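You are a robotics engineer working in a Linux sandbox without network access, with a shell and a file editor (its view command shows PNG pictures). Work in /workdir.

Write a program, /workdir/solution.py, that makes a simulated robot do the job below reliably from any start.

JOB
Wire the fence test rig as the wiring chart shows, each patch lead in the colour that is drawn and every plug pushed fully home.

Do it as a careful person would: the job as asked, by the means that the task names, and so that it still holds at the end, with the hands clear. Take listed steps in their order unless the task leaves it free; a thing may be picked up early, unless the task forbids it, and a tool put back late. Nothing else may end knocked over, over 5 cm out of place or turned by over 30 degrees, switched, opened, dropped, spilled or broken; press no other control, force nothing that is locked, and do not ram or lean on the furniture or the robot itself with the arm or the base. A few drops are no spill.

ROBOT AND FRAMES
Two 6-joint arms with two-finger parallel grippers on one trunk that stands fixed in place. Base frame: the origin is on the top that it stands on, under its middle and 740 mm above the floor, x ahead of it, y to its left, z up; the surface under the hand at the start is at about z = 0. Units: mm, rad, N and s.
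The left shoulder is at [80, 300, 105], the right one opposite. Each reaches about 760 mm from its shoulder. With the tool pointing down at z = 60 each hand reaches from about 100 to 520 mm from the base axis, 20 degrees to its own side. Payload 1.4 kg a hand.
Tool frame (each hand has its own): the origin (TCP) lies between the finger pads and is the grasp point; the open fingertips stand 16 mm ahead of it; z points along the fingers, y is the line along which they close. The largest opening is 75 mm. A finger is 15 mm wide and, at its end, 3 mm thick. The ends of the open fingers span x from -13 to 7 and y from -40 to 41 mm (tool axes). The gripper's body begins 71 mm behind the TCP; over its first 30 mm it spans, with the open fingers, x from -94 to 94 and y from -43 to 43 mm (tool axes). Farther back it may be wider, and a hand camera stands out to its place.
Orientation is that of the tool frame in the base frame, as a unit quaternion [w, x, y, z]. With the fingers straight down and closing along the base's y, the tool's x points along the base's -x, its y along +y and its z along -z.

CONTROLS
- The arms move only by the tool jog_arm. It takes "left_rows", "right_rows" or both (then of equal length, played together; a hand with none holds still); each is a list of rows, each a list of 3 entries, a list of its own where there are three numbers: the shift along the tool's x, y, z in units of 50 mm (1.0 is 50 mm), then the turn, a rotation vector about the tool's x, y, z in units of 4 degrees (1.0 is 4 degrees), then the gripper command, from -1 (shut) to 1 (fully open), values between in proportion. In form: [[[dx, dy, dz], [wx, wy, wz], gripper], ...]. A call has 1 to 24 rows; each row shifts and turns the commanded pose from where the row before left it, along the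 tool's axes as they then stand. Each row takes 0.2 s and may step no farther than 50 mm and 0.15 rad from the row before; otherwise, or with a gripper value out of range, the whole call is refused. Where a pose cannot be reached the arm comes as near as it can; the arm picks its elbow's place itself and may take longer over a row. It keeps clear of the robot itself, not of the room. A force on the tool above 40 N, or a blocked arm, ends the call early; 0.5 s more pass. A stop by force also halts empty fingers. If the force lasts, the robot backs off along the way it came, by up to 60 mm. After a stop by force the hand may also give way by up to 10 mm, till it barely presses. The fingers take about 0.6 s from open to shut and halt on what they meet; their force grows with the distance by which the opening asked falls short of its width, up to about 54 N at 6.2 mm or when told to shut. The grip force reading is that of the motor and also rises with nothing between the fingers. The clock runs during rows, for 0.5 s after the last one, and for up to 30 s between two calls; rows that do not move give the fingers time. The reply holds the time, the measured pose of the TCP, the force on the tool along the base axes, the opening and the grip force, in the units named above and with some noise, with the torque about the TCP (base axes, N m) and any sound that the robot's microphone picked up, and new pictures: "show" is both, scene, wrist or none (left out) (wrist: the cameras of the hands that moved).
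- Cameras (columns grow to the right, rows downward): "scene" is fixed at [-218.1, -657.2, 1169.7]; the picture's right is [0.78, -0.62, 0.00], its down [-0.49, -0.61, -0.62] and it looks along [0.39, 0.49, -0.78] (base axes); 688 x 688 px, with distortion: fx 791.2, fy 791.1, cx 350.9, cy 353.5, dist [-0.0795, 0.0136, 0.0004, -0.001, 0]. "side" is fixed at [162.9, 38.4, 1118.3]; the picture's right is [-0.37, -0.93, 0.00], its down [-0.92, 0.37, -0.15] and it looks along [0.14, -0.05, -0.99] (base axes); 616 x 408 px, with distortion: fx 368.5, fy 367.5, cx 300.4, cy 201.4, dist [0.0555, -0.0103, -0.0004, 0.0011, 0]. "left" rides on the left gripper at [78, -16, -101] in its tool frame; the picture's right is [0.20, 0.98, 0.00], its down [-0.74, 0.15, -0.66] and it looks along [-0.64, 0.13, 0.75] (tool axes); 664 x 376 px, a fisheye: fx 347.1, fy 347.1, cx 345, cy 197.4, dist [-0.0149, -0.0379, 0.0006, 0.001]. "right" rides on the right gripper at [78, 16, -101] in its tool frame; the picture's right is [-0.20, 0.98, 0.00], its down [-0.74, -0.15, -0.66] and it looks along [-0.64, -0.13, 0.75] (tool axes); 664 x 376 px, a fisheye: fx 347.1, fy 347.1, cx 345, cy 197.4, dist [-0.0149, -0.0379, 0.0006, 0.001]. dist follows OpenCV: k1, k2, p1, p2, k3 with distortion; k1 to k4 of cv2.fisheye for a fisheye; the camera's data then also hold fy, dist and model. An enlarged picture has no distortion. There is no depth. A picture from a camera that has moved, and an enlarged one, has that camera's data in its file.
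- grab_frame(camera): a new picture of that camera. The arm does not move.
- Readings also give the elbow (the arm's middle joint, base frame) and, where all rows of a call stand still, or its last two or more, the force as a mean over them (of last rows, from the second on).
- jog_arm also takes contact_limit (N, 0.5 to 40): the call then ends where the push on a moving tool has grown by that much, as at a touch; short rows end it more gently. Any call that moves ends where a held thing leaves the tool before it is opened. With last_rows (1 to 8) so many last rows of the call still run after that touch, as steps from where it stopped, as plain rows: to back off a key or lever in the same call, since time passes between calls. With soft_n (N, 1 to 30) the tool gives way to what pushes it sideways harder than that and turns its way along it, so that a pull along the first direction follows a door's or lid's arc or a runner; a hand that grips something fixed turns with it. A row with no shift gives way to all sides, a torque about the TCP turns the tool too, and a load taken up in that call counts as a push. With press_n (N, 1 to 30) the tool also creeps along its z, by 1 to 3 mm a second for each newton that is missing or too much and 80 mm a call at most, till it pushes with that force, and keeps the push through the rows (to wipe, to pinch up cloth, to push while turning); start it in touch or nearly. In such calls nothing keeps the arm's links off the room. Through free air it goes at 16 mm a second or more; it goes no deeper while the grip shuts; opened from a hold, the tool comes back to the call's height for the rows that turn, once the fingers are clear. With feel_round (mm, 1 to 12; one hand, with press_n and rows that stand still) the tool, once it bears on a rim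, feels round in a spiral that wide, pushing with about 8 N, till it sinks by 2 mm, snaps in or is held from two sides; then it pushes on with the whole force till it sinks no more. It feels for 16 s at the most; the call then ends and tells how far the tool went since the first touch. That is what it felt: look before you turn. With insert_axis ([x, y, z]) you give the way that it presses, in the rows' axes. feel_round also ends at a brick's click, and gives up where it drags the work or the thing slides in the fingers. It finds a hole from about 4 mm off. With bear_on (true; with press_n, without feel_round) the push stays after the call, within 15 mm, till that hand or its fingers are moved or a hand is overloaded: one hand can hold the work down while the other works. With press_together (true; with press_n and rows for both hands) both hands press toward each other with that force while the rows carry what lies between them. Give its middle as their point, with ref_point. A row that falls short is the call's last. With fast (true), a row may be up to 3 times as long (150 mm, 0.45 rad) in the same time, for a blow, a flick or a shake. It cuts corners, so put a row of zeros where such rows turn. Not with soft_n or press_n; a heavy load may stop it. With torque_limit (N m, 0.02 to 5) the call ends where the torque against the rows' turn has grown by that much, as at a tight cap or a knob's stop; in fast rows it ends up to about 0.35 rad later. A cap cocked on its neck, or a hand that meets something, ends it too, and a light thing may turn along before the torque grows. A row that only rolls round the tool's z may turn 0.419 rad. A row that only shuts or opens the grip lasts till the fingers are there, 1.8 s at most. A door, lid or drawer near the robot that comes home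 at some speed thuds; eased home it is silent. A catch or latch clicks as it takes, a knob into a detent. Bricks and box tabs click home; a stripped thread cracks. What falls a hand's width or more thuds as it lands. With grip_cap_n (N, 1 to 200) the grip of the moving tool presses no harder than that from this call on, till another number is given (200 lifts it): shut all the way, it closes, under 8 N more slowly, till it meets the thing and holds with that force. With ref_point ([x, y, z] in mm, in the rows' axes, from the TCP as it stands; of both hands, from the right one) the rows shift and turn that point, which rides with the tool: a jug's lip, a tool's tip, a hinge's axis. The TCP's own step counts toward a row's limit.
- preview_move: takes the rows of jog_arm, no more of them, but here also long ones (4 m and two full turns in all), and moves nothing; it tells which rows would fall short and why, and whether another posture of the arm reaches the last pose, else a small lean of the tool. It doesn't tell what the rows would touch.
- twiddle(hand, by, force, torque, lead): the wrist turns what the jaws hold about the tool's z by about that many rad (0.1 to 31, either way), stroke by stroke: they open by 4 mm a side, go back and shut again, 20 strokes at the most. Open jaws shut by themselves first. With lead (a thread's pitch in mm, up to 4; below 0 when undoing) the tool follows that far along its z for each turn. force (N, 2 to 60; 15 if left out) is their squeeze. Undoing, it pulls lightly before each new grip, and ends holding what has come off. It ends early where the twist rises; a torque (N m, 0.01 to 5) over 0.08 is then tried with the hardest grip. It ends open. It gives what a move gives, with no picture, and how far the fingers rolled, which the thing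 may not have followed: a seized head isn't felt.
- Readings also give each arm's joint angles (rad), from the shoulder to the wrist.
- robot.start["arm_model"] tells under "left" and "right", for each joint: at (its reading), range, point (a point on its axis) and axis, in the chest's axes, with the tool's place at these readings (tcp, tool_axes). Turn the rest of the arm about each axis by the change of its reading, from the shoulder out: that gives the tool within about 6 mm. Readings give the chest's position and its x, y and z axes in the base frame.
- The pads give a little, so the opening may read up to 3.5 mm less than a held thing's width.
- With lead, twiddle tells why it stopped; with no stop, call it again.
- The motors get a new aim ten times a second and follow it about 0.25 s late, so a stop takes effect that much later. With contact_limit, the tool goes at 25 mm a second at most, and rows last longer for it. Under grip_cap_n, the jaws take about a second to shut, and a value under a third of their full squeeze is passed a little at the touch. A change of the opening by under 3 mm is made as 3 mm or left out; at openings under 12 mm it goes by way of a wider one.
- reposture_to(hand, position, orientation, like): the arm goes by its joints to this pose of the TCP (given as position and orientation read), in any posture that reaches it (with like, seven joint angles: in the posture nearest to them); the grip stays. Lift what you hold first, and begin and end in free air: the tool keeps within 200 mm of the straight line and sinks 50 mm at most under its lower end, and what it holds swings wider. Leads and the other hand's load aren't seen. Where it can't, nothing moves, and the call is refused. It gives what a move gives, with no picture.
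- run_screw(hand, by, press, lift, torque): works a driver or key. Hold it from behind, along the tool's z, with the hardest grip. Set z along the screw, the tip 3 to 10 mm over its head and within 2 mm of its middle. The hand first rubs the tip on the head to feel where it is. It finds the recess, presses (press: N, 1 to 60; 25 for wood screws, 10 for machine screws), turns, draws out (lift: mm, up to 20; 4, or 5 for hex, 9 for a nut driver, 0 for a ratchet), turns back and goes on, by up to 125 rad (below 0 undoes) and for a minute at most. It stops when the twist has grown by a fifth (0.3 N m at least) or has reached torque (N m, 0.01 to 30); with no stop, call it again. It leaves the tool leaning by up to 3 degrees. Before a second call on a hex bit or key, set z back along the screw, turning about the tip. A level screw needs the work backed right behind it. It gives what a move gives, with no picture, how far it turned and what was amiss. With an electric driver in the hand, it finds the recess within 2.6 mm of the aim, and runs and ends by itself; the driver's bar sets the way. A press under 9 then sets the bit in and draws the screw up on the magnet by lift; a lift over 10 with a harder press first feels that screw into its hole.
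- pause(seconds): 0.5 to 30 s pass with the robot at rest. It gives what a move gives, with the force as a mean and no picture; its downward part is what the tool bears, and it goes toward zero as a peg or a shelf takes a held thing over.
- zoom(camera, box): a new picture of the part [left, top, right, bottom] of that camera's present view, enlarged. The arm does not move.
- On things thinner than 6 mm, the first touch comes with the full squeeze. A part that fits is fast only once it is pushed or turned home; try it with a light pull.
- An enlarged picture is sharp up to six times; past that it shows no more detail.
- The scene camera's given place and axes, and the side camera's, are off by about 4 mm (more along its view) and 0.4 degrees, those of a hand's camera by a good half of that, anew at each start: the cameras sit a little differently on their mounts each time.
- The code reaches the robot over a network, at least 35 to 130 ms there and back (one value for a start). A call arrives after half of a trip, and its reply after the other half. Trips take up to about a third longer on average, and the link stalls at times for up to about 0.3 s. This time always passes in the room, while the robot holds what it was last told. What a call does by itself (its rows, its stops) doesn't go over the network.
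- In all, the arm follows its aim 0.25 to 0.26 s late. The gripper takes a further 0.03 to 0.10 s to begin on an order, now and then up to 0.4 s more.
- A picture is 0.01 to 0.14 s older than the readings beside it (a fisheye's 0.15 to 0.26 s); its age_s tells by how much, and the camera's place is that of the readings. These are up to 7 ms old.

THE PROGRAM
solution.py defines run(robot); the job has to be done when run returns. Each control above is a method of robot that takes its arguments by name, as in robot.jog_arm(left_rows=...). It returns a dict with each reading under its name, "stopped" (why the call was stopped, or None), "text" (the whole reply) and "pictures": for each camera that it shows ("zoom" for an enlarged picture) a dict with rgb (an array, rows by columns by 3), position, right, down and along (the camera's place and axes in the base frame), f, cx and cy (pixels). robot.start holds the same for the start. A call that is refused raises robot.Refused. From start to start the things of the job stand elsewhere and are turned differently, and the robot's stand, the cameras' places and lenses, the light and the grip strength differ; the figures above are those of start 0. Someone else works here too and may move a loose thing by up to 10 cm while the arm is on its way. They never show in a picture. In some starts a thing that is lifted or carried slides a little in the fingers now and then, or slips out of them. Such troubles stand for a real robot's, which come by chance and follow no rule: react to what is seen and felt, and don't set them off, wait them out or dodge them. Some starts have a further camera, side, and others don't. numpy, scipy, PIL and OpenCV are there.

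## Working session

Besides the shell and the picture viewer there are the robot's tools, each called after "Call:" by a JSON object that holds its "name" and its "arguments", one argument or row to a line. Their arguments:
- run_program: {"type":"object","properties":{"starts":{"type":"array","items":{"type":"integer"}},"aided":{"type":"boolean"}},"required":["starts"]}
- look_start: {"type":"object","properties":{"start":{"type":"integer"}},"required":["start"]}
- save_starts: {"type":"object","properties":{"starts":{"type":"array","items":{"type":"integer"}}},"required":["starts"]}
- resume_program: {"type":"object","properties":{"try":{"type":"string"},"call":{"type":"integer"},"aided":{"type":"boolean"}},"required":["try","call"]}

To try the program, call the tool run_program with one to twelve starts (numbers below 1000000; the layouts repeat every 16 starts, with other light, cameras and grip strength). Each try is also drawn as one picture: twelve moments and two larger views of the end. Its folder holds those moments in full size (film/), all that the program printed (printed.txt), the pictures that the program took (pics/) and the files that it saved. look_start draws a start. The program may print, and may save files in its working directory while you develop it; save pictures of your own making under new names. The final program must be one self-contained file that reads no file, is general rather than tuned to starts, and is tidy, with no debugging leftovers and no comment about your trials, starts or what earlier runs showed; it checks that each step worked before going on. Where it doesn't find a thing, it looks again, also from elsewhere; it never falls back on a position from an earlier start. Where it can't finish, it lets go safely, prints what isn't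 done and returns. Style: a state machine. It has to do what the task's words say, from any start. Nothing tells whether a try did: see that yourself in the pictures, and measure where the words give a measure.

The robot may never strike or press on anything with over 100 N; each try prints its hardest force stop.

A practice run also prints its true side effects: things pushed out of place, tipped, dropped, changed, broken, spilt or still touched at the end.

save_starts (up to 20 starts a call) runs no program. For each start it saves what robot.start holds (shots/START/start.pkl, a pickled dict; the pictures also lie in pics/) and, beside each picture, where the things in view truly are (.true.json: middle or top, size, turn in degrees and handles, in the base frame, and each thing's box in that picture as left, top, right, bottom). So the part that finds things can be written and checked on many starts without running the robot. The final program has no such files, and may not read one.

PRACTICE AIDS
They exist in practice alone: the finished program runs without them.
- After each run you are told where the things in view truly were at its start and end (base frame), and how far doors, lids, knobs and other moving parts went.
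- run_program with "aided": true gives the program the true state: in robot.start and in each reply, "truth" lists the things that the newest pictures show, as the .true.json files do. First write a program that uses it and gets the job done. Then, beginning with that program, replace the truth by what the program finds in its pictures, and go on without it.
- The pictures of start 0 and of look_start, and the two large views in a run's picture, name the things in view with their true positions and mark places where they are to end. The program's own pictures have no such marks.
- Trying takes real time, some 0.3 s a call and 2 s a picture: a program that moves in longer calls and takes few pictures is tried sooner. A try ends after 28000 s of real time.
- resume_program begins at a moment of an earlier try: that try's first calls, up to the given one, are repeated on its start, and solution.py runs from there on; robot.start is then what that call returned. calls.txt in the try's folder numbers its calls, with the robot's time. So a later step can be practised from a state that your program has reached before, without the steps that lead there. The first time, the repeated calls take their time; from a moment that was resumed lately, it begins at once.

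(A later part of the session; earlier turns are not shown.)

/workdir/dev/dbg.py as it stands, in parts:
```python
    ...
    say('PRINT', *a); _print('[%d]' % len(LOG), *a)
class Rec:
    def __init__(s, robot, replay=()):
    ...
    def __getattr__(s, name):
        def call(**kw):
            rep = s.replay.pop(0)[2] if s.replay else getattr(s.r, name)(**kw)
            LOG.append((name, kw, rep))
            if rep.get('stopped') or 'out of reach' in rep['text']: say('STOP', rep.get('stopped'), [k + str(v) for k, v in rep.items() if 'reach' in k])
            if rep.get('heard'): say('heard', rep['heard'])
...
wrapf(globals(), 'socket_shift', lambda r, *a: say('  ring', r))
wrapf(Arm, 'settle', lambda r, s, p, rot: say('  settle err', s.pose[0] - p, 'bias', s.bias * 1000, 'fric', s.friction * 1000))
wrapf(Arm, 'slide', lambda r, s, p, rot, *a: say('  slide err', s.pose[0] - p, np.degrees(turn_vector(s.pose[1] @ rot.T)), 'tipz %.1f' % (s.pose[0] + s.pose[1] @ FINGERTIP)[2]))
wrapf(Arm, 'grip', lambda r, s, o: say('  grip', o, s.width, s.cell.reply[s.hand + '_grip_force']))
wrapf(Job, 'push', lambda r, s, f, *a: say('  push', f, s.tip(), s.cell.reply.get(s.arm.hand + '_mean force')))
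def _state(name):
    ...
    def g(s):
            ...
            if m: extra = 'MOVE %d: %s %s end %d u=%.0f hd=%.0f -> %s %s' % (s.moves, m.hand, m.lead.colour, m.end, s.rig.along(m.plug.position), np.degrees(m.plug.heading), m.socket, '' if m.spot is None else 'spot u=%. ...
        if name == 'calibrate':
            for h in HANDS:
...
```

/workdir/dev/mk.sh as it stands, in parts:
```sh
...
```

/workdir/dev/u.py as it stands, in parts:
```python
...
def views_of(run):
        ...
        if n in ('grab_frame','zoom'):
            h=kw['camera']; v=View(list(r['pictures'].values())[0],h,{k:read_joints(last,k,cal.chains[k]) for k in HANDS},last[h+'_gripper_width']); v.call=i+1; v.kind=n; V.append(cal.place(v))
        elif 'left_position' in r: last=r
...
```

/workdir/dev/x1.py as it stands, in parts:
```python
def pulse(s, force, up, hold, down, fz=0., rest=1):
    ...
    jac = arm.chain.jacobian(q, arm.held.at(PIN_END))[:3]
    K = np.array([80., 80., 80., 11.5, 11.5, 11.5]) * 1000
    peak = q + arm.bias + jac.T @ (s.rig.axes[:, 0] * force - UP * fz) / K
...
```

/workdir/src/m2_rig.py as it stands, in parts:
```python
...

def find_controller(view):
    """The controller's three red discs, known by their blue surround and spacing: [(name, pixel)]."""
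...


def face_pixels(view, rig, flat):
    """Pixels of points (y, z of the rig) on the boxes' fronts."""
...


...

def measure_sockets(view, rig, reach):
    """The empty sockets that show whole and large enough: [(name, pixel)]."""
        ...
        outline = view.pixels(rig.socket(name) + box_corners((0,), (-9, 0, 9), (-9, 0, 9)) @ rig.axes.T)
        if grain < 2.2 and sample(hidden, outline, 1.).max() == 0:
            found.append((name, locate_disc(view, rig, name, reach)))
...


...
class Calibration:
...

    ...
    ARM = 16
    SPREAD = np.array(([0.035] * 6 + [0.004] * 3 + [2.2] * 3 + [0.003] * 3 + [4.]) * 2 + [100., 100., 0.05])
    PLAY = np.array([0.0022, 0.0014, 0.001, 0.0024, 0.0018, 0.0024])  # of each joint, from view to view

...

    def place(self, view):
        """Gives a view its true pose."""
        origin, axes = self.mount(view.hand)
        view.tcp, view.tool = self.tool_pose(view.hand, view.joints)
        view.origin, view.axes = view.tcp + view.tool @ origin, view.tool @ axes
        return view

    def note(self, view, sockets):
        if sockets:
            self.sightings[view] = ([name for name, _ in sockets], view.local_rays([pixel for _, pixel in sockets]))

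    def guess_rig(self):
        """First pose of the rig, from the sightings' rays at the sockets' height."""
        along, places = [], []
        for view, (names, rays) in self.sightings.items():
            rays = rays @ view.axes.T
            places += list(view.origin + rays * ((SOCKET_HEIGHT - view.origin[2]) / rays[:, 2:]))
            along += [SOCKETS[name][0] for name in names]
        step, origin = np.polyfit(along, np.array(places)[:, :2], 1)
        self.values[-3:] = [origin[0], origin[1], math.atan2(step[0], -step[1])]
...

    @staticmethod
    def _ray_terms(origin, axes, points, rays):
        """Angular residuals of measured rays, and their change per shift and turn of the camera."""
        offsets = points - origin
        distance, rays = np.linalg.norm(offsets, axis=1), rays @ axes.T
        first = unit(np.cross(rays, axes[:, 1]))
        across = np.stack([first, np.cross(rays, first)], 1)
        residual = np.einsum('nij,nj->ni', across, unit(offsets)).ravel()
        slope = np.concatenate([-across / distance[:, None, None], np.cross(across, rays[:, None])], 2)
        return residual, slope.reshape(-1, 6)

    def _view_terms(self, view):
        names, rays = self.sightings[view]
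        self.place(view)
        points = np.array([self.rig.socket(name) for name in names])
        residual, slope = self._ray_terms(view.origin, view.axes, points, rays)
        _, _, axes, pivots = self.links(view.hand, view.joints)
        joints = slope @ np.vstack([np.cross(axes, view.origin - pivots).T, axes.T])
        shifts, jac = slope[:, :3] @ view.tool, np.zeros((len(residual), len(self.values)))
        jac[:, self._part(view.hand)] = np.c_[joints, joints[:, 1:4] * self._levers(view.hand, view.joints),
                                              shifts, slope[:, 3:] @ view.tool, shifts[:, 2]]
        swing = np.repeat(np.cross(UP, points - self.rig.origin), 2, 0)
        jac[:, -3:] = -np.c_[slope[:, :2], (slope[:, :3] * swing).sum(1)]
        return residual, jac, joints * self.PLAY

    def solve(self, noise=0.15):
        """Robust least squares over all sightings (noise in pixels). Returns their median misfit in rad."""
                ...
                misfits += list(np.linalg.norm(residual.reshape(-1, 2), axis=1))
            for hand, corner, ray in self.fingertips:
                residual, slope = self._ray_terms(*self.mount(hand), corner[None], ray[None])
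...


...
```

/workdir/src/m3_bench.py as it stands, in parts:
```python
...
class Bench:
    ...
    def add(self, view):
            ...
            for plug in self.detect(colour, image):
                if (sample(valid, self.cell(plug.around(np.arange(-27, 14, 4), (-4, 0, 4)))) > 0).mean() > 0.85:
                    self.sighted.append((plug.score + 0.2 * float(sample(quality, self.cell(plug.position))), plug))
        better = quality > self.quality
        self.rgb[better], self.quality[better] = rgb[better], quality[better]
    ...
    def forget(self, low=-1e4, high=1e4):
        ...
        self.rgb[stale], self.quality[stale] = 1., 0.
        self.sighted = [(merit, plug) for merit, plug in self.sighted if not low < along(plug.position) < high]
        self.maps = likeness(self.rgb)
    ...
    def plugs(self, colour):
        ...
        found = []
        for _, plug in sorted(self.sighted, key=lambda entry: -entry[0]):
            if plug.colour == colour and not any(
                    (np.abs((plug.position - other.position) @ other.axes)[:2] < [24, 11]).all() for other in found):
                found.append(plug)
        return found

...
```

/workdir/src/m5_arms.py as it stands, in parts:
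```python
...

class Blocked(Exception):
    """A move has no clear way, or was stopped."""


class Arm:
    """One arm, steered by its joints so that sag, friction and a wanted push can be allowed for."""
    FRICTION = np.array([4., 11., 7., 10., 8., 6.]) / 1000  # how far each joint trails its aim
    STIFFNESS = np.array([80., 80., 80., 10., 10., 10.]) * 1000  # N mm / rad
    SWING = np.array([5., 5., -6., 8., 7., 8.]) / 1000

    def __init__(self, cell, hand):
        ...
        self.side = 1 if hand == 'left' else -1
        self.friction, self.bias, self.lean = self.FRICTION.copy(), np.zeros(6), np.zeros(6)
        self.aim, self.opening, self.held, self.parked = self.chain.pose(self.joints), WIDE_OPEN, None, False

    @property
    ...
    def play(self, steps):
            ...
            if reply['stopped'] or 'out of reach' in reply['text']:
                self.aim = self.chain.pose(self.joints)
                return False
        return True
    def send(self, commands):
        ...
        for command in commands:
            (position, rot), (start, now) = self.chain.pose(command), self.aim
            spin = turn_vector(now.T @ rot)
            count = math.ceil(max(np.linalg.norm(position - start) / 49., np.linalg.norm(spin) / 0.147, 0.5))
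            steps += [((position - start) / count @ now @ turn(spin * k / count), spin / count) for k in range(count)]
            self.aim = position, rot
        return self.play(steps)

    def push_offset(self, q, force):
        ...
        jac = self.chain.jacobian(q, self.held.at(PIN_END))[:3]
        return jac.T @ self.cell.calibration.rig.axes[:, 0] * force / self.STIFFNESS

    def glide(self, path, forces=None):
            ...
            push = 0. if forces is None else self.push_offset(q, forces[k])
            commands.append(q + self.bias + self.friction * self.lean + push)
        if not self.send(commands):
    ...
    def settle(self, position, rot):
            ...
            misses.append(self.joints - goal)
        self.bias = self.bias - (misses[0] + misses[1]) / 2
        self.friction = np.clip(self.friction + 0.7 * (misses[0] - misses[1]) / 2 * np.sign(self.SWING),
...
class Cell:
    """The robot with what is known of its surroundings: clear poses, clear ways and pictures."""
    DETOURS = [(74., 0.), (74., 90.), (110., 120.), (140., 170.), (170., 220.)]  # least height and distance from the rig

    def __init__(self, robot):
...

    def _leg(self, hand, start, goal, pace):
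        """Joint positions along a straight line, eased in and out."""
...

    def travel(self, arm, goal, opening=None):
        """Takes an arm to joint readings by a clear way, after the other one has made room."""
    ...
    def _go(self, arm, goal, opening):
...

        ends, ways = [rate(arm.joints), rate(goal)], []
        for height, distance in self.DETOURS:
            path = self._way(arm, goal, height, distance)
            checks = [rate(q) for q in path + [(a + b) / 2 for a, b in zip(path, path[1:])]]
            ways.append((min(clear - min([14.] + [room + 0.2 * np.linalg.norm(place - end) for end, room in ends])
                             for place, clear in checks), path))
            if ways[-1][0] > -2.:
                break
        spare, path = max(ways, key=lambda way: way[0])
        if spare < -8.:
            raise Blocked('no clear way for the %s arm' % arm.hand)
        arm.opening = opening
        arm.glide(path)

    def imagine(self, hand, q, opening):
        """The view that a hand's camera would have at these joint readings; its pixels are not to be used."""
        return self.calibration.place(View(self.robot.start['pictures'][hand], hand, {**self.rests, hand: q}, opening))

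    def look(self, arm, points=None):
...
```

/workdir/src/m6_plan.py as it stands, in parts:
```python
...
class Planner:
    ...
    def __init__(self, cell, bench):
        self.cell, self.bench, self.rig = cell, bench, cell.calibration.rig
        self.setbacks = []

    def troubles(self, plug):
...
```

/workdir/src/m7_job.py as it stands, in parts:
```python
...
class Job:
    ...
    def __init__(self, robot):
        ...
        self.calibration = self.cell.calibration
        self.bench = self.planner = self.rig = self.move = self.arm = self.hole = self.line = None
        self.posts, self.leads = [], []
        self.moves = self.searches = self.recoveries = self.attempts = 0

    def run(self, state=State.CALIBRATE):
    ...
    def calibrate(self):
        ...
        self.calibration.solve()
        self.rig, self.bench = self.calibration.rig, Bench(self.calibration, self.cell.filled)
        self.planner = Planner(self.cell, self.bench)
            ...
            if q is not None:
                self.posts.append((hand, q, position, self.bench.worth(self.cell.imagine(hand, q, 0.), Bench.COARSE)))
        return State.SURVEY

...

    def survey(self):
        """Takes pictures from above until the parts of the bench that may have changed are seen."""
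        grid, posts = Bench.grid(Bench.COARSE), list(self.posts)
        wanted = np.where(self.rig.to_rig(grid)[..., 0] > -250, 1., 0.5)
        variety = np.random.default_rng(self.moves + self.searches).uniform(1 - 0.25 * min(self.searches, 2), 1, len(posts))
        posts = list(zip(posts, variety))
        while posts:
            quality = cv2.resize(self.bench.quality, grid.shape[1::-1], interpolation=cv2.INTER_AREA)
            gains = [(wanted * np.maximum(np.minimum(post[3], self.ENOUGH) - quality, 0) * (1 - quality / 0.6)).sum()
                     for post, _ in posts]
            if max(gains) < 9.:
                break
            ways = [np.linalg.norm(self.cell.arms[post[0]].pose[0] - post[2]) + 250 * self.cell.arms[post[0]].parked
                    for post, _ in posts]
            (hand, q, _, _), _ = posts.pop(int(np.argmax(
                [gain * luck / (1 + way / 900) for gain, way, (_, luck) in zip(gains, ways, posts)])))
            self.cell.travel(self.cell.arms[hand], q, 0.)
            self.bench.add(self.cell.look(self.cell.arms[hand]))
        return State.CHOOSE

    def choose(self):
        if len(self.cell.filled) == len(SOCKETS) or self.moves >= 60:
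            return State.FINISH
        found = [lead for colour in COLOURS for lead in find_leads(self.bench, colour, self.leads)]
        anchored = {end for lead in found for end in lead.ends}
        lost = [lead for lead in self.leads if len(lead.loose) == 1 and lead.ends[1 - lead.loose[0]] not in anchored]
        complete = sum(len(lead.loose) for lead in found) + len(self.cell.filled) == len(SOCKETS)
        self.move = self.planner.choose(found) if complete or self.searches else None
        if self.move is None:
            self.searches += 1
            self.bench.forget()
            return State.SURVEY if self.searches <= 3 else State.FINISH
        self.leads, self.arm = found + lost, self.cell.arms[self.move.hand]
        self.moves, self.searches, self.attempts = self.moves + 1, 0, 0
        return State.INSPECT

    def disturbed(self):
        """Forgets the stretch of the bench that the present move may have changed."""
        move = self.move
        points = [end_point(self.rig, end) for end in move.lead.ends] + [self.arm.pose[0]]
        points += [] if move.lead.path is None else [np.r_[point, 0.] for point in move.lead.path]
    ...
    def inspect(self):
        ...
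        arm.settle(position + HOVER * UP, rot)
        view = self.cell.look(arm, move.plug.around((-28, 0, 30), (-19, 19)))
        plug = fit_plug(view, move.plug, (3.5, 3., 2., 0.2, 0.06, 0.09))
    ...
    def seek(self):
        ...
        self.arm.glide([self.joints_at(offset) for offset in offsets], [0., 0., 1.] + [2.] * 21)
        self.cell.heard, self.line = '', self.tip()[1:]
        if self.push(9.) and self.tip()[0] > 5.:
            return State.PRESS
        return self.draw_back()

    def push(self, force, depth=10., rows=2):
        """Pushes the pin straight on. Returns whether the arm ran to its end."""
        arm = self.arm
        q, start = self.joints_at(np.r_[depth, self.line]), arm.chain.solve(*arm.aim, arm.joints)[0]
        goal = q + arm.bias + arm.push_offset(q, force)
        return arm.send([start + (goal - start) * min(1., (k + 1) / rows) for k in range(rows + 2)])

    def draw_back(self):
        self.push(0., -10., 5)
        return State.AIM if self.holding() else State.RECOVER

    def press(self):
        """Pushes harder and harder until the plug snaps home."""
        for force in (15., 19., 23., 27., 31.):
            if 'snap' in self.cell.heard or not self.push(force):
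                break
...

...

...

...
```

```bash
cd /workdir; cat > dev/ed.py <<'E'
def sub(path, old, new, count=1):
    p='/workdir/src/'+path if '/' not in path else path
    s=open(p).read()
    assert s.count(old)>=1, ('missing', path, old[:70])
    assert count==0 or s.count(old)==count, ('ambiguous', path, old[:70], s.count(old))
    open(p,'w').write(s.replace(old,new))
def between(path, a, b, new):
    p='/workdir/src/'+path if '/' not in path else path
    s=open(p).read(); assert s.count(a)==1, ('start', a, s.count(a)); i=s.index(a); j=s.index(b,i+len(a)) if b else len(s)
    open(p,'w').write(s[:i]+new+s[j:])
E
python - <<'E'
exec(open('/workdir/dev/ed.py').read())
# ---- rig finding
between('m2_rig.py','def find_controller(view):','def face_pixels','''def controller_discs(origin, rays):
    """Where the controller's three evenly spaced red discs must lie to be seen along these rays."""
    points = rays * np.abs(np.linalg.svd((rays * [[1], [-2], [1]]).T)[2][-1])[:, None]
    return origin + points * (SOCKETS['OUT +'][0] - SOCKETS['PV +'][0]) / np.linalg.norm(points[2] - points[0])


def find_controller(view):
    """The controller's three red discs, known by their blue surround and level row: [(name, pixel)]."""
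    red, discs = colour_maps(view.rgb)['red'], []
    blue = (view.rgb[..., 2] - view.rgb[..., 0]) / (view.rgb.sum(-1) + 30.) > 0.12
    _, _, stats, middles = cv2.connectedComponentsWithStats((red > 0.35).astype(np.uint8))
    around = np.array([[math.cos(a), math.sin(a)] for a in np.linspace(0, 2 * math.pi, 16, endpoint=False)])
    for (_, _, width, height, area), middle in zip(stats[1:], middles[1:]):
        if (area > max(15, 0.45 * width * height) and max(width, height) < 2.5 * min(width, height)
                and sample(blue.astype(np.float32), middle + around * [width, height] * 0.8).mean() > 0.7):
            discs.append(middle)
    for pixels in itertools.combinations(sorted(discs, key=lambda pixel: -pixel[0]), 3):
        a, b, c = controller_discs(view.origin, view.local_rays(pixels) @ view.axes.T)
        if np.linalg.norm((a + c) / 2 - b) < 3 and abs(b[2] - SOCKET_HEIGHT) < 110 and unit(a - c)[1] > 0.85:
            return list(zip(('PV +', 'BAT +', 'OUT +'), pixels))
    return []


''')
between('m2_rig.py','    def guess_rig(self):','    @staticmethod','''    def guess_rig(self):
        """First pose of the rig, from the sightings of the controller."""
        middle = np.mean([controller_discs(view.origin, rays @ view.axes.T)[1]
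                          for view, (_, rays) in self.sightings.items()], 0)
        self.values[-3:] = self.prior[-3:] = [middle[0], middle[1] + SOCKETS['BAT +'][0], 0.]
        self.rig = Rig(*self.values[-3:])

''')
sub('m2_rig.py','[100., 100., 0.05])','[100., 100., 0.03])')
sub('m2_rig.py','def measure_sockets(view, rig, reach):','def measure_sockets(view, rig, reach, filled=()):')
sub('m2_rig.py','if grain < 2.2 and sample(hidden','if name not in filled and grain < 2.2 and sample(hidden')
between('m2_rig.py','    def solve(self, noise=0.15):','            for hand, corner, ray in self.fingertips:','''    @staticmethod
    def _weight(view, residual, scatter, noise):
        """Weight matrix of a view's residuals: the joints' play is shared, and strays count less."""
        variance, shared = np.full(len(residual), (noise / view.focal[0]) ** 2 + 1e-4 ** 2), scatter @ scatter.T
        own = (variance * np.linalg.solve(shared * 400 + np.diag(variance), residual)).reshape(-1, 2)
        weight = np.linalg.inv(shared + np.diag(variance + np.repeat((own ** 2).sum(1), 2) / 2))
        return weight / max(1., residual @ weight @ residual / (3. * len(residual)))

    def refine(self, view, sockets):
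        """Takes the joints' play out of one view's pose, by the sockets that it shows."""
        if len(sockets) > 1:
            residual, _, scatter = self._view_terms(view, *self._sighting(view, sockets))
            play = self.PLAY * (scatter.T @ self._weight(view, residual, scatter, 0.3) @ residual)
            self.place(view, -play)

    def solve(self, noise=0.15, rounds=6):
        """Robust least squares over all sightings (noise in pixels). Returns their median misfit in rad."""
        for _ in range(rounds):
            normal = np.diag(self.SPREAD ** -2.)
            gradient, misfits = normal @ (self.values - self.prior), []
            for view, (names, rays) in self.sightings.items():
                residual, jac, scatter = self._view_terms(view, names, rays)
                weight = self._weight(view, residual, scatter, noise)
                normal, gradient = normal + jac.T @ weight @ jac, gradient + jac.T @ weight @ residual
                misfits += list(np.linalg.norm(residual.reshape(-1, 2), axis=1))
''')
sub('m2_rig.py','''    def _view_terms(self, view):
        names, rays = self.sightings[view]
''','''    def _view_terms(self, view, names, rays):
''')
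sub('m2_rig.py','def place(self, view):','def place(self, view, play=0.):')
sub('m2_rig.py','self.tool_pose(view.hand, view.joints)\n        view.origin','self.tool_pose(view.hand, view.joints + play)\n        view.origin')
sub('m2_rig.py','''    def note(self, view, sockets):
        if sockets:
            self.sightings[view] = ([name for name, _ in sockets], view.local_rays([pixel for _, pixel in sockets]))
''','''    @staticmethod
    def _sighting(view, sockets):
        return [name for name, _ in sockets], view.local_rays([pixel for _, pixel in sockets])

    def note(self, view, sockets):
        if sockets:
            self.sightings[view] = self._sighting(view, sockets)
''')
# ---- bench
sub('m3_bench.py','''                if (sample(valid, self.cell(plug.around(np.arange(-27, 14, 4), (-4, 0, 4)))) > 0).mean() > 0.85:
                    self.sighted.append((plug.score + 0.2 * float(sample(quality, self.cell(plug.position))), plug))
''','''                whole = (sample(valid, self.cell(plug.around(np.arange(-27, 14, 4), (-4, 0, 4)))) > 0).mean() > 0.85
                if whole and unit(view.origin - plug.position)[2] > 0.58:
                    self.sighted.append((float(sample(quality, self.cell(plug.position))), plug))
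''')
sub('m3_bench.py','self.sighted = [(merit, plug) for merit, plug in self.sighted','self.sighted = [(quality, plug) for quality, plug in self.sighted')
sub('m3_bench.py','''        for _, plug in sorted(self.sighted, key=lambda entry: -entry[0]):
            if plug.colour == colour and not any(
                    (np.abs((plug.position - other.position) @ other.axes)[:2] < [24, 11]).all() for other in found):
                found.append(plug)
''','''        for quality, plug in sorted(self.sighted, key=lambda entry: -entry[1].score - 0.3 * entry[0]):
            outdone = quality < 0.65 * sample(self.quality, self.cell(plug.position)) and plug.score < 1.2
            if plug.colour == colour and not outdone and not any(
                    (np.abs((plug.position - other.position) @ other.axes)[:2] < [25, 13]).all() for other in found):
                found.append(plug)
''')
# ---- arms
between('m5_arms.py','class Blocked(Exception):','class Arm:','''class Blocked(Exception):
    """A move was stopped."""


class NoWay(Blocked):
    """There is no clear way for a move."""


''')
sub('m5_arms.py','[80., 80., 80., 10., 10., 10.]','[80., 80., 80., 11.5, 11.5, 11.5]')
sub('m5_arms.py','''        self.friction, self.bias, self.lean = self.FRICTION.copy(), np.zeros(6), np.zeros(6)
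        self.aim, self.opening, self.held, self.parked = self.chain.pose(self.joints), WIDE_OPEN, None, False
''','''        self.aim, self.friction, self.lean = self.joints, self.FRICTION.copy(), np.zeros(6)
        self.opening, self.held, self.parked = WIDE_OPEN, None, False
''')
sub('m5_arms.py','self.aim = self.chain.pose(self.joints)\n','self.aim = self.joints\n')
sub('m5_arms.py','self.chain.pose(command), self.aim\n','self.chain.pose(command), self.chain.pose(self.aim)\n')
sub('m5_arms.py','self.aim = position, rot\n','self.aim = command\n')
sub('m5_arms.py','return jac.T @ self.cell.calibration.rig.axes[:, 0] * force / self.STIFFNESS','return jac.T @ (self.cell.calibration.rig.axes[:, 0] - 0.08 * UP) * force / self.STIFFNESS')
sub('m5_arms.py','q + self.bias + self.friction','q + self.friction')
sub('m5_arms.py','self.bias = self.bias - (misses[0] + misses[1]) / 2','self.aim = self.aim + (misses[0] + misses[1]) / 2')
sub('m5_arms.py','''    DETOURS = [(74., 0.), (74., 90.), (110., 120.), (140., 170.), (170., 220.)]  # least height and distance from the rig
''','''    DETOURS = [(74., 0.), (74., 90.), (110., 120.), (140., 170.), (170., 220.)]  # least height, distance from the rig
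''')
between('m5_arms.py','    def _leg(self, hand, start, goal, pace):','    def travel(','''    def _leg(self, hand, start, goal, pace, bow):
        """Joint positions along a line, eased in and out; it bows from straight (0) to round the shoulder (1)."""
        (a, first), (b, second) = self.calibration.tool_pose(hand, start), self.calibration.tool_pose(hand, goal)
        turning = max(np.linalg.norm(turn_vector(first.T @ second)), np.abs(goal - start).max())
        count = math.ceil(1.4 * max(np.linalg.norm(b - a) / pace, turning / 0.14) - 0.05)
        path = []
        for k in range(1, count):
            share = k / count - 0.4 * math.sin(2 * math.pi * k / count) / (2 * math.pi)
            like, straight = start + (goal - start) * share, a + (b - a) * share
            bulge = (self.calibration.tool_pose(hand, like)[0] - straight) * [bow, bow, 0.]
            path.append(self._near(hand, straight + bulge, like))
        return path + [goal] * (count > 0)

    def _way(self, arm, goal, height, distance, bow):
        """A path that rises to a height and keeps a distance from the rig before it crosses over."""
        rig, vias = self.calibration.rig, []
        for q in (arm.joints, goal):
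            raised = np.maximum(self.calibration.tool_pose(arm.hand, q)[0], [-1e4, -1e4, height])
            back = 0 * UP if rig is None else rig.axes[:, 0] * max(0., rig.to_rig(raised)[0] + distance)
            vias.append([q, self._near(arm.hand, raised, q), self._near(arm.hand, raised - back, q)])
        stops, pace = vias[0] + vias[1][::-1], 45. if arm.held is None else 32.
        return [q for a, b in zip(stops, stops[1:]) for q in self._leg(arm.hand, a, b, pace, bow)] + [goal] * 2

''')
between('m5_arms.py','        ends, ways = [rate(arm.joints), rate(goal)], []','    def imagine(','''        ends, ways = [rate(arm.joints), rate(goal)], []
        for (height, distance), bow in itertools.product(self.DETOURS, (0., 0.8)):
            path = self._way(arm, goal, height, distance, bow)
            checks = [rate(q) for q in path + [(a + b) / 2 for a, b in zip(path, path[1:])]]
            spare = min(clear - min([14.] + [room + 0.2 * np.linalg.norm(place - end) for end, room in ends])
                        for place, clear in checks)
            ways.append((spare - 0.3 * len(ways), min(clear for _, clear in checks), path))
            if spare > -2.:
                break
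        _, least, path = max(ways, key=lambda way: way[0])
        if least < min([0.] + [room for _, room in ends]) - 1.:
            raise NoWay('no clear way for the %s arm' % arm.hand)
        arm.opening = opening
        arm.glide(path)
        if np.abs(arm.joints - goal).max() > 0.014:
            arm.aim = arm.aim + arm.joints - goal

''')
# ---- planner
sub('m6_plan.py','''        self.cell, self.bench, self.rig = cell, bench, cell.calibration.rig
        self.setbacks = []
''','''        self.cell, self.bench, self.setbacks = cell, bench, []

    @property
    def rig(self):
        return self.cell.calibration.rig
''')
# ---- job
sub('m7_job.py','''        self.bench = self.planner = self.rig = self.move = self.arm = self.hole = self.line = None
        self.posts, self.leads = [], []
        self.moves = self.searches = self.recoveries = self.attempts = 0
''','''        self.bench = self.planner = self.move = self.arm = self.hole = self.line = None
        self.posts, self.leads = [], []
        self.moves = self.searches = self.unseen = self.recoveries = self.attempts = 0

    @property
    def rig(self):
        return self.calibration.rig
''')
sub('m7_job.py','self.rig, self.bench = self.calibration.rig, Bench(self.calibration, self.cell.filled)','self.bench = Bench(self.calibration, self.cell.filled)')
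sub('m7_job.py','''                self.posts.append((hand, q, position, self.bench.worth(self.cell.imagine(hand, q, 0.), Bench.COARSE)))
''','''                worth = self.bench.worth(self.cell.imagine(hand, q, 0.), Bench.COARSE)
                self.posts.append((hand, q, position, cv2.erode(worth, np.ones((3, 3)))))
''')
between('m7_job.py','    def survey(self):','    def disturbed(self):','''    def survey(self):
        """Takes pictures from above until the parts of the bench that may have changed are seen."""
        grid, posts = Bench.grid(Bench.COARSE), list(self.posts)
        depth, along = self.rig.to_rig(grid)[..., 0], self.rig.along(grid)
        wanted = np.where((depth > -250) & (depth < 0) & (along > -160) & (along < 830), 1., 0.4)
        random = np.random.default_rng(self.moves + self.searches)
        luck = list(random.uniform(1. if self.searches < 2 else 0.5, 1., len(posts)))
        while posts:
            quality = cv2.resize(self.bench.quality, grid.shape[1::-1], interpolation=cv2.INTER_AREA)
            need = wanted * (1 - quality / 0.6)
            gains = np.array([(need * np.maximum(np.minimum(worth, self.ENOUGH) - quality, 0)).sum()
                              for _, _, _, worth in posts])
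            if gains.max() < (3.5 if self.searches else 11.):
                break
            ways = np.array([np.linalg.norm(self.cell.arms[hand].pose[0] - position) + 300 * self.cell.arms[hand].parked
                             for hand, _, position, _ in posts])
            best = int(np.argmax(gains * luck / (1 + ways / 700)))
            (hand, q, _, _), _ = posts.pop(best), luck.pop(best)
            try:
                self.cell.travel(self.cell.arms[hand], q, 0.)
            except NoWay:
                continue
            self.bench.add(self.steadied(self.cell.look(self.cell.arms[hand])))
        return State.CHOOSE

    def steadied(self, view):
        """Uses the sockets in a view to better the calibration and the view's own pose."""
        sockets = measure_sockets(view, self.rig, 7., self.cell.filled)
        if len(sockets) > 2 and len(self.calibration.sightings) < 44:
            self.calibration.note(view, sockets)
            self.calibration.solve(rounds=2)
        self.calibration.refine(view, sockets)
        return view

    def choose(self):
        """Pairs the plugs up and picks the next move; looks harder first if some have gone missing."""
        if len(self.cell.filled) == len(SOCKETS) or self.moves >= 60:
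            return State.FINISH
        found = [lead for colour in COLOURS for lead in find_leads(self.bench, colour, self.leads)]
        anchored = {end for lead in found for end in lead.ends}
        lost = [lead for lead in self.leads if len(lead.loose) == 1 and lead.ends[1 - lead.loose[0]] not in anchored]
        unseen = len(SOCKETS) - len(self.cell.filled) - sum(len(lead.loose) for lead in found)
        self.move = self.planner.choose(found) if unseen <= self.unseen or self.searches > 1 else None
        if self.move is None:
            self.searches += 1
            if self.searches > 1:
                self.bench.forget()
            return State.SURVEY if self.searches <= 4 else State.FINISH
        self.leads, self.arm, self.unseen = found + lost, self.cell.arms[self.move.hand], unseen
        self.moves, self.searches, self.attempts = self.moves + 1, 0, 0
        return State.INSPECT

''')
sub('m7_job.py','move.plug.around((-28, 0, 30), (-19, 19))','move.plug.around((-30, 0, 32), (-21, 21))')
between('m7_job.py',"        self.cell.heard, self.line = '', self.tip()[1:]",'    # -------- putting things down','''        self.cell.heard, self.line = '', self.tip()[1:]
        if self.push((10., 10., 2), (10., 10., 2)) and self.tip()[0] > 5.:
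            return State.PRESS
        return self.draw_back()

    def push(self, *strokes):
        """Moves the pin along the socket's axis by strokes of (depth, force, rows). False if it was stopped."""
        commands = [self.arm.aim]
        for depth, force, rows in strokes:
            q = self.joints_at(np.r_[depth, self.line])
            commands += list(np.linspace(commands[-1], q + self.arm.push_offset(q, force), rows + 1)[1:])
        return self.arm.send(commands[1:])

    def draw_back(self):
        self.push((5., 0., 2), (-6., -3., 3), (-12., 0., 2), (-12., 0., 1))
        return State.AIM if self.holding() else State.RECOVER

    def press(self):
        """Pushes and eases off, each time harder, until the plug has snapped home."""
        for force in (26., 30., 34.):
            ran = self.push((12., force, 4), (12., force, 2), (SEATED, 0., 5), (SEATED, 0., 1))
            if 'snap' in self.cell.heard or ran and self.tip()[0] > SEATED - 1.2:
                return State.RELEASE
            if not ran or self.tip()[0] < 5.:
                break
        return self.draw_back()

    def release(self):
        """Lets go and checks in a picture that the plug sits flush; if not, takes hold again."""
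        arm, move = self.arm, self.move
        guess, (position, rot) = arm.held.out_of(*arm.pose), arm.pose
        arm.grip(24.)
        view = self.cell.look(arm, guess.at(-BODY_HALF) + box_corners((0, 27), (-16, 16), (-16, 16)))
        plug = fit_plug(view, guess, (3., 1.5, 1.5, 0.2, 0.04, 0.04))
        if plug.score > 0.6 and self.rig.to_rig(plug.at(BODY_HALF))[0] < -3. and self.attempts < 4:
            arm.grip(0.)
            arm.held, self.attempts, self.cell.heard = plug.into(view.tcp, view.tool), self.attempts + 1, ''
            return State.PRESS if self.holding() else State.RECOVER
        arm.held = None
        arm.slide(position + 30 * UP - 5 * self.rig.axes[:, 0], rot, 3, 0)
        self.cell.filled.append(move.socket)
        self.disturbed()
        move.lead.ends[move.end] = move.socket
        return State.SURVEY

''')
sub('/workdir/dev/dbg.py',"'bias', s.bias * 1000, ","")
sub('/workdir/dev/dbg.py',"lambda r, s, f, *a: say('  push', f,","lambda r, s, *a: say('  push', a[0],")
sub('/workdir/dev/dbg.py',"        if name == 'calibrate':","        if name in ('calibrate', 'finish') and s.calibration.rig:")
E
cat > dev/g3.py <<'E'
exec(open('/workdir/dev/u.py').read())
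for run in ('015_start11','015_start0','015_start3','015_start7'):
    st,cal,V=views_of(run); n=0
    for v in V[:6]:
        f=find_controller(v)
        if f and n<2: cal.note(v,f); n+=1
        if f: print(v.call,controller_discs(v.origin,v.local_rays([p for _,p in f])@v.axes.T).ravel())
    cal.guess_rig(); print(cal.values[-3:],cal.solve(1.5),cal.values[-3:])
    for v in list(cal.sightings): cal.note(v,measure_sockets(v,cal.rig,8.)); print(len(cal.sightings[v][0]))
    cal.solve(.3); showcal(cal)
    print([len(measure_sockets(cal.place(v),cal.rig,10.)) for v in V[:6]])
E
python dev/g3.py
```

```text
9 [ 460.11  -46.92   80.37  461.13 -114.09   90.91  462.28 -181.21  101.78]
11 [ 476.83  -37.01   74.89  477.92 -104.31   84.52  478.97 -171.63   94.08]
13 [ 479.28  -37.87   77.26  478.8  -105.21   86.66  478.37 -172.55   96.14]
[429.08 212.07   0.01] 0.004645175895628105 [429.08 212.07   0.01]
9
6
   left [ 0.37 -0.02  2.96  5.36  1.72 -1.16] [-0.03  0.04  0.04] [ 1.44 -0.77 -1.59] [-0.09  0.    0.02] [-5.24]
   right [0. 0. 0. 0. 0. 0.] [0. 0. 0.] [0. 0. 0.] [0. 0. 0.] [0.]
  rig [439.2  218.25   0.  ] 0.19058944590975765
[2, 4, 3, 9, 6, 6]
9 [426.44  96.31  29.15 426.39  28.32  28.36 426.31 -39.68  27.49]
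11 [423.86  95.28  30.35 424.48  27.28  29.46 425.11 -40.71  28.57]
[427.51 313.96   0.  ] 0.0002716261243625333 [427.51 313.96   0.  ]
12
7
   left [-0.02  0.05 -0.56 -0.69 -0.04 -0.4 ] [ 0.   -0.01 -0.  ] [-0.02 -0.05  0.02] [-0.  0.  0.] [0.08]
   right [0. 0. 0. 0. 0. 0.] [0. 0. 0.] [0. 0. 0.] [0. 0. 0.] [0.]
  rig [428.51 311.1    0.  ] 0.003070892247686515
[9, 11, 7, 12, 7, 7]
3 [483.25 138.26  29.26 481.65  70.29  27.95 480.21   2.31  26.98]
5 [485.5  139.01  30.91 483.37  71.05  29.87 481.21   3.09  28.74]
13 [479.79 142.22  24.85 480.57  74.27  22.11 481.31   6.34  19.27]
[488.13 359.65  -0.  ] 0.0006819103556210437 [488.13 359.65  -0.  ]
10
11
   left [ 0.14  0.23 -0.87  0.04  0.06  1.52] [ 0.03 -0.01 -0.  ] [ 0.56  0.05 -0.31] [-0.01 -0.01 -0.01] [-1.03]
   right [0. 0. 0. 0. 0. 0.] [0. 0. 0.] [0. 0. 0.] [0. 0. 0.] [0.]
  rig [483.4  359.79   0.  ] 0.10288978561130496
[10, 11, 6, 7, 6, 9]
3 [422.91 183.12  32.86 425.2  115.31  37.35 427.38  47.48  41.61]
7 [424.57 189.12  41.98 428.01 121.25  44.47 431.33  53.37  46.76]
[413.83 411.38   0.01] 0.0014295574929305967 [413.83 411.38   0.01]
11
10
   left [-0.08  0.16 -0.15  2.29  0.62 -2.8 ] [0.03 0.   0.01] [-0.64  0.25 -0.61] [-0.04 -0.03  0.02] [-2.02]
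   right [0. 0. 0. 0. 0. 0.] [0. 0. 0.] [0. 0. 0.] [0. 0. 0.] [0.]
  rig [418.25 415.82   0.  ] -0.06889582756184065
[11, 11, 10, 6, 7, 8]
```

```bash
cd /workdir; df -h . | tail -1; du -sh runs/015_start0 runs/015_start0/*.pkl runs/015_start0/pics; du -sh runs
python - <<'E'
exec(open('/workdir/dev/ed.py').read())
sub('/workdir/dev/dbg.py',"""            rep = s.replay.pop(0)[2] if s.replay else getattr(s.r, name)(**kw)
            LOG.append((name, kw, rep))
""","""            rep = unpack(s.replay.pop(0)[2]) if s.replay else getattr(s.r, name)(**kw)
            LOG.append((name, kw, pack(rep)))
""")
sub('/workdir/dev/dbg.py',"class Rec:","""def pack(rep):
    return dict(rep, pictures={k: dict(p, rgb=cv2.imencode('.png', np.asarray(p['rgb'], np.uint8), [cv2.IMWRITE_PNG_COMPRESSION, 1])[1].tobytes()) for k, p in (rep.get('pictures') or {}).items()})
def unpack(rep):
    return dict(rep, pictures={k: dict(p, rgb=cv2.imdecode(np.frombuffer(p['rgb'], np.uint8), 1) if isinstance(p['rgb'], bytes) else p['rgb']) for k, p in (rep.get('pictures') or {}).items()})
class Rec:""")
sub('/workdir/dev/u.py',"v=View(list(r['pictures'].values())[0],","p=list(r['pictures'].values())[0]; p=dict(p,rgb=cv2.imdecode(np.frombuffer(p['rgb'],np.uint8),1)) if isinstance(p['rgb'],bytes) else p; v=View(p,")
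E
dev/mk.sh "STOP_AFTER=24"
```

```text
/dev/vda        252G  2.6G   79G   4% /
118M	runs/015_start0
919M	runs
1805 solution.py
```

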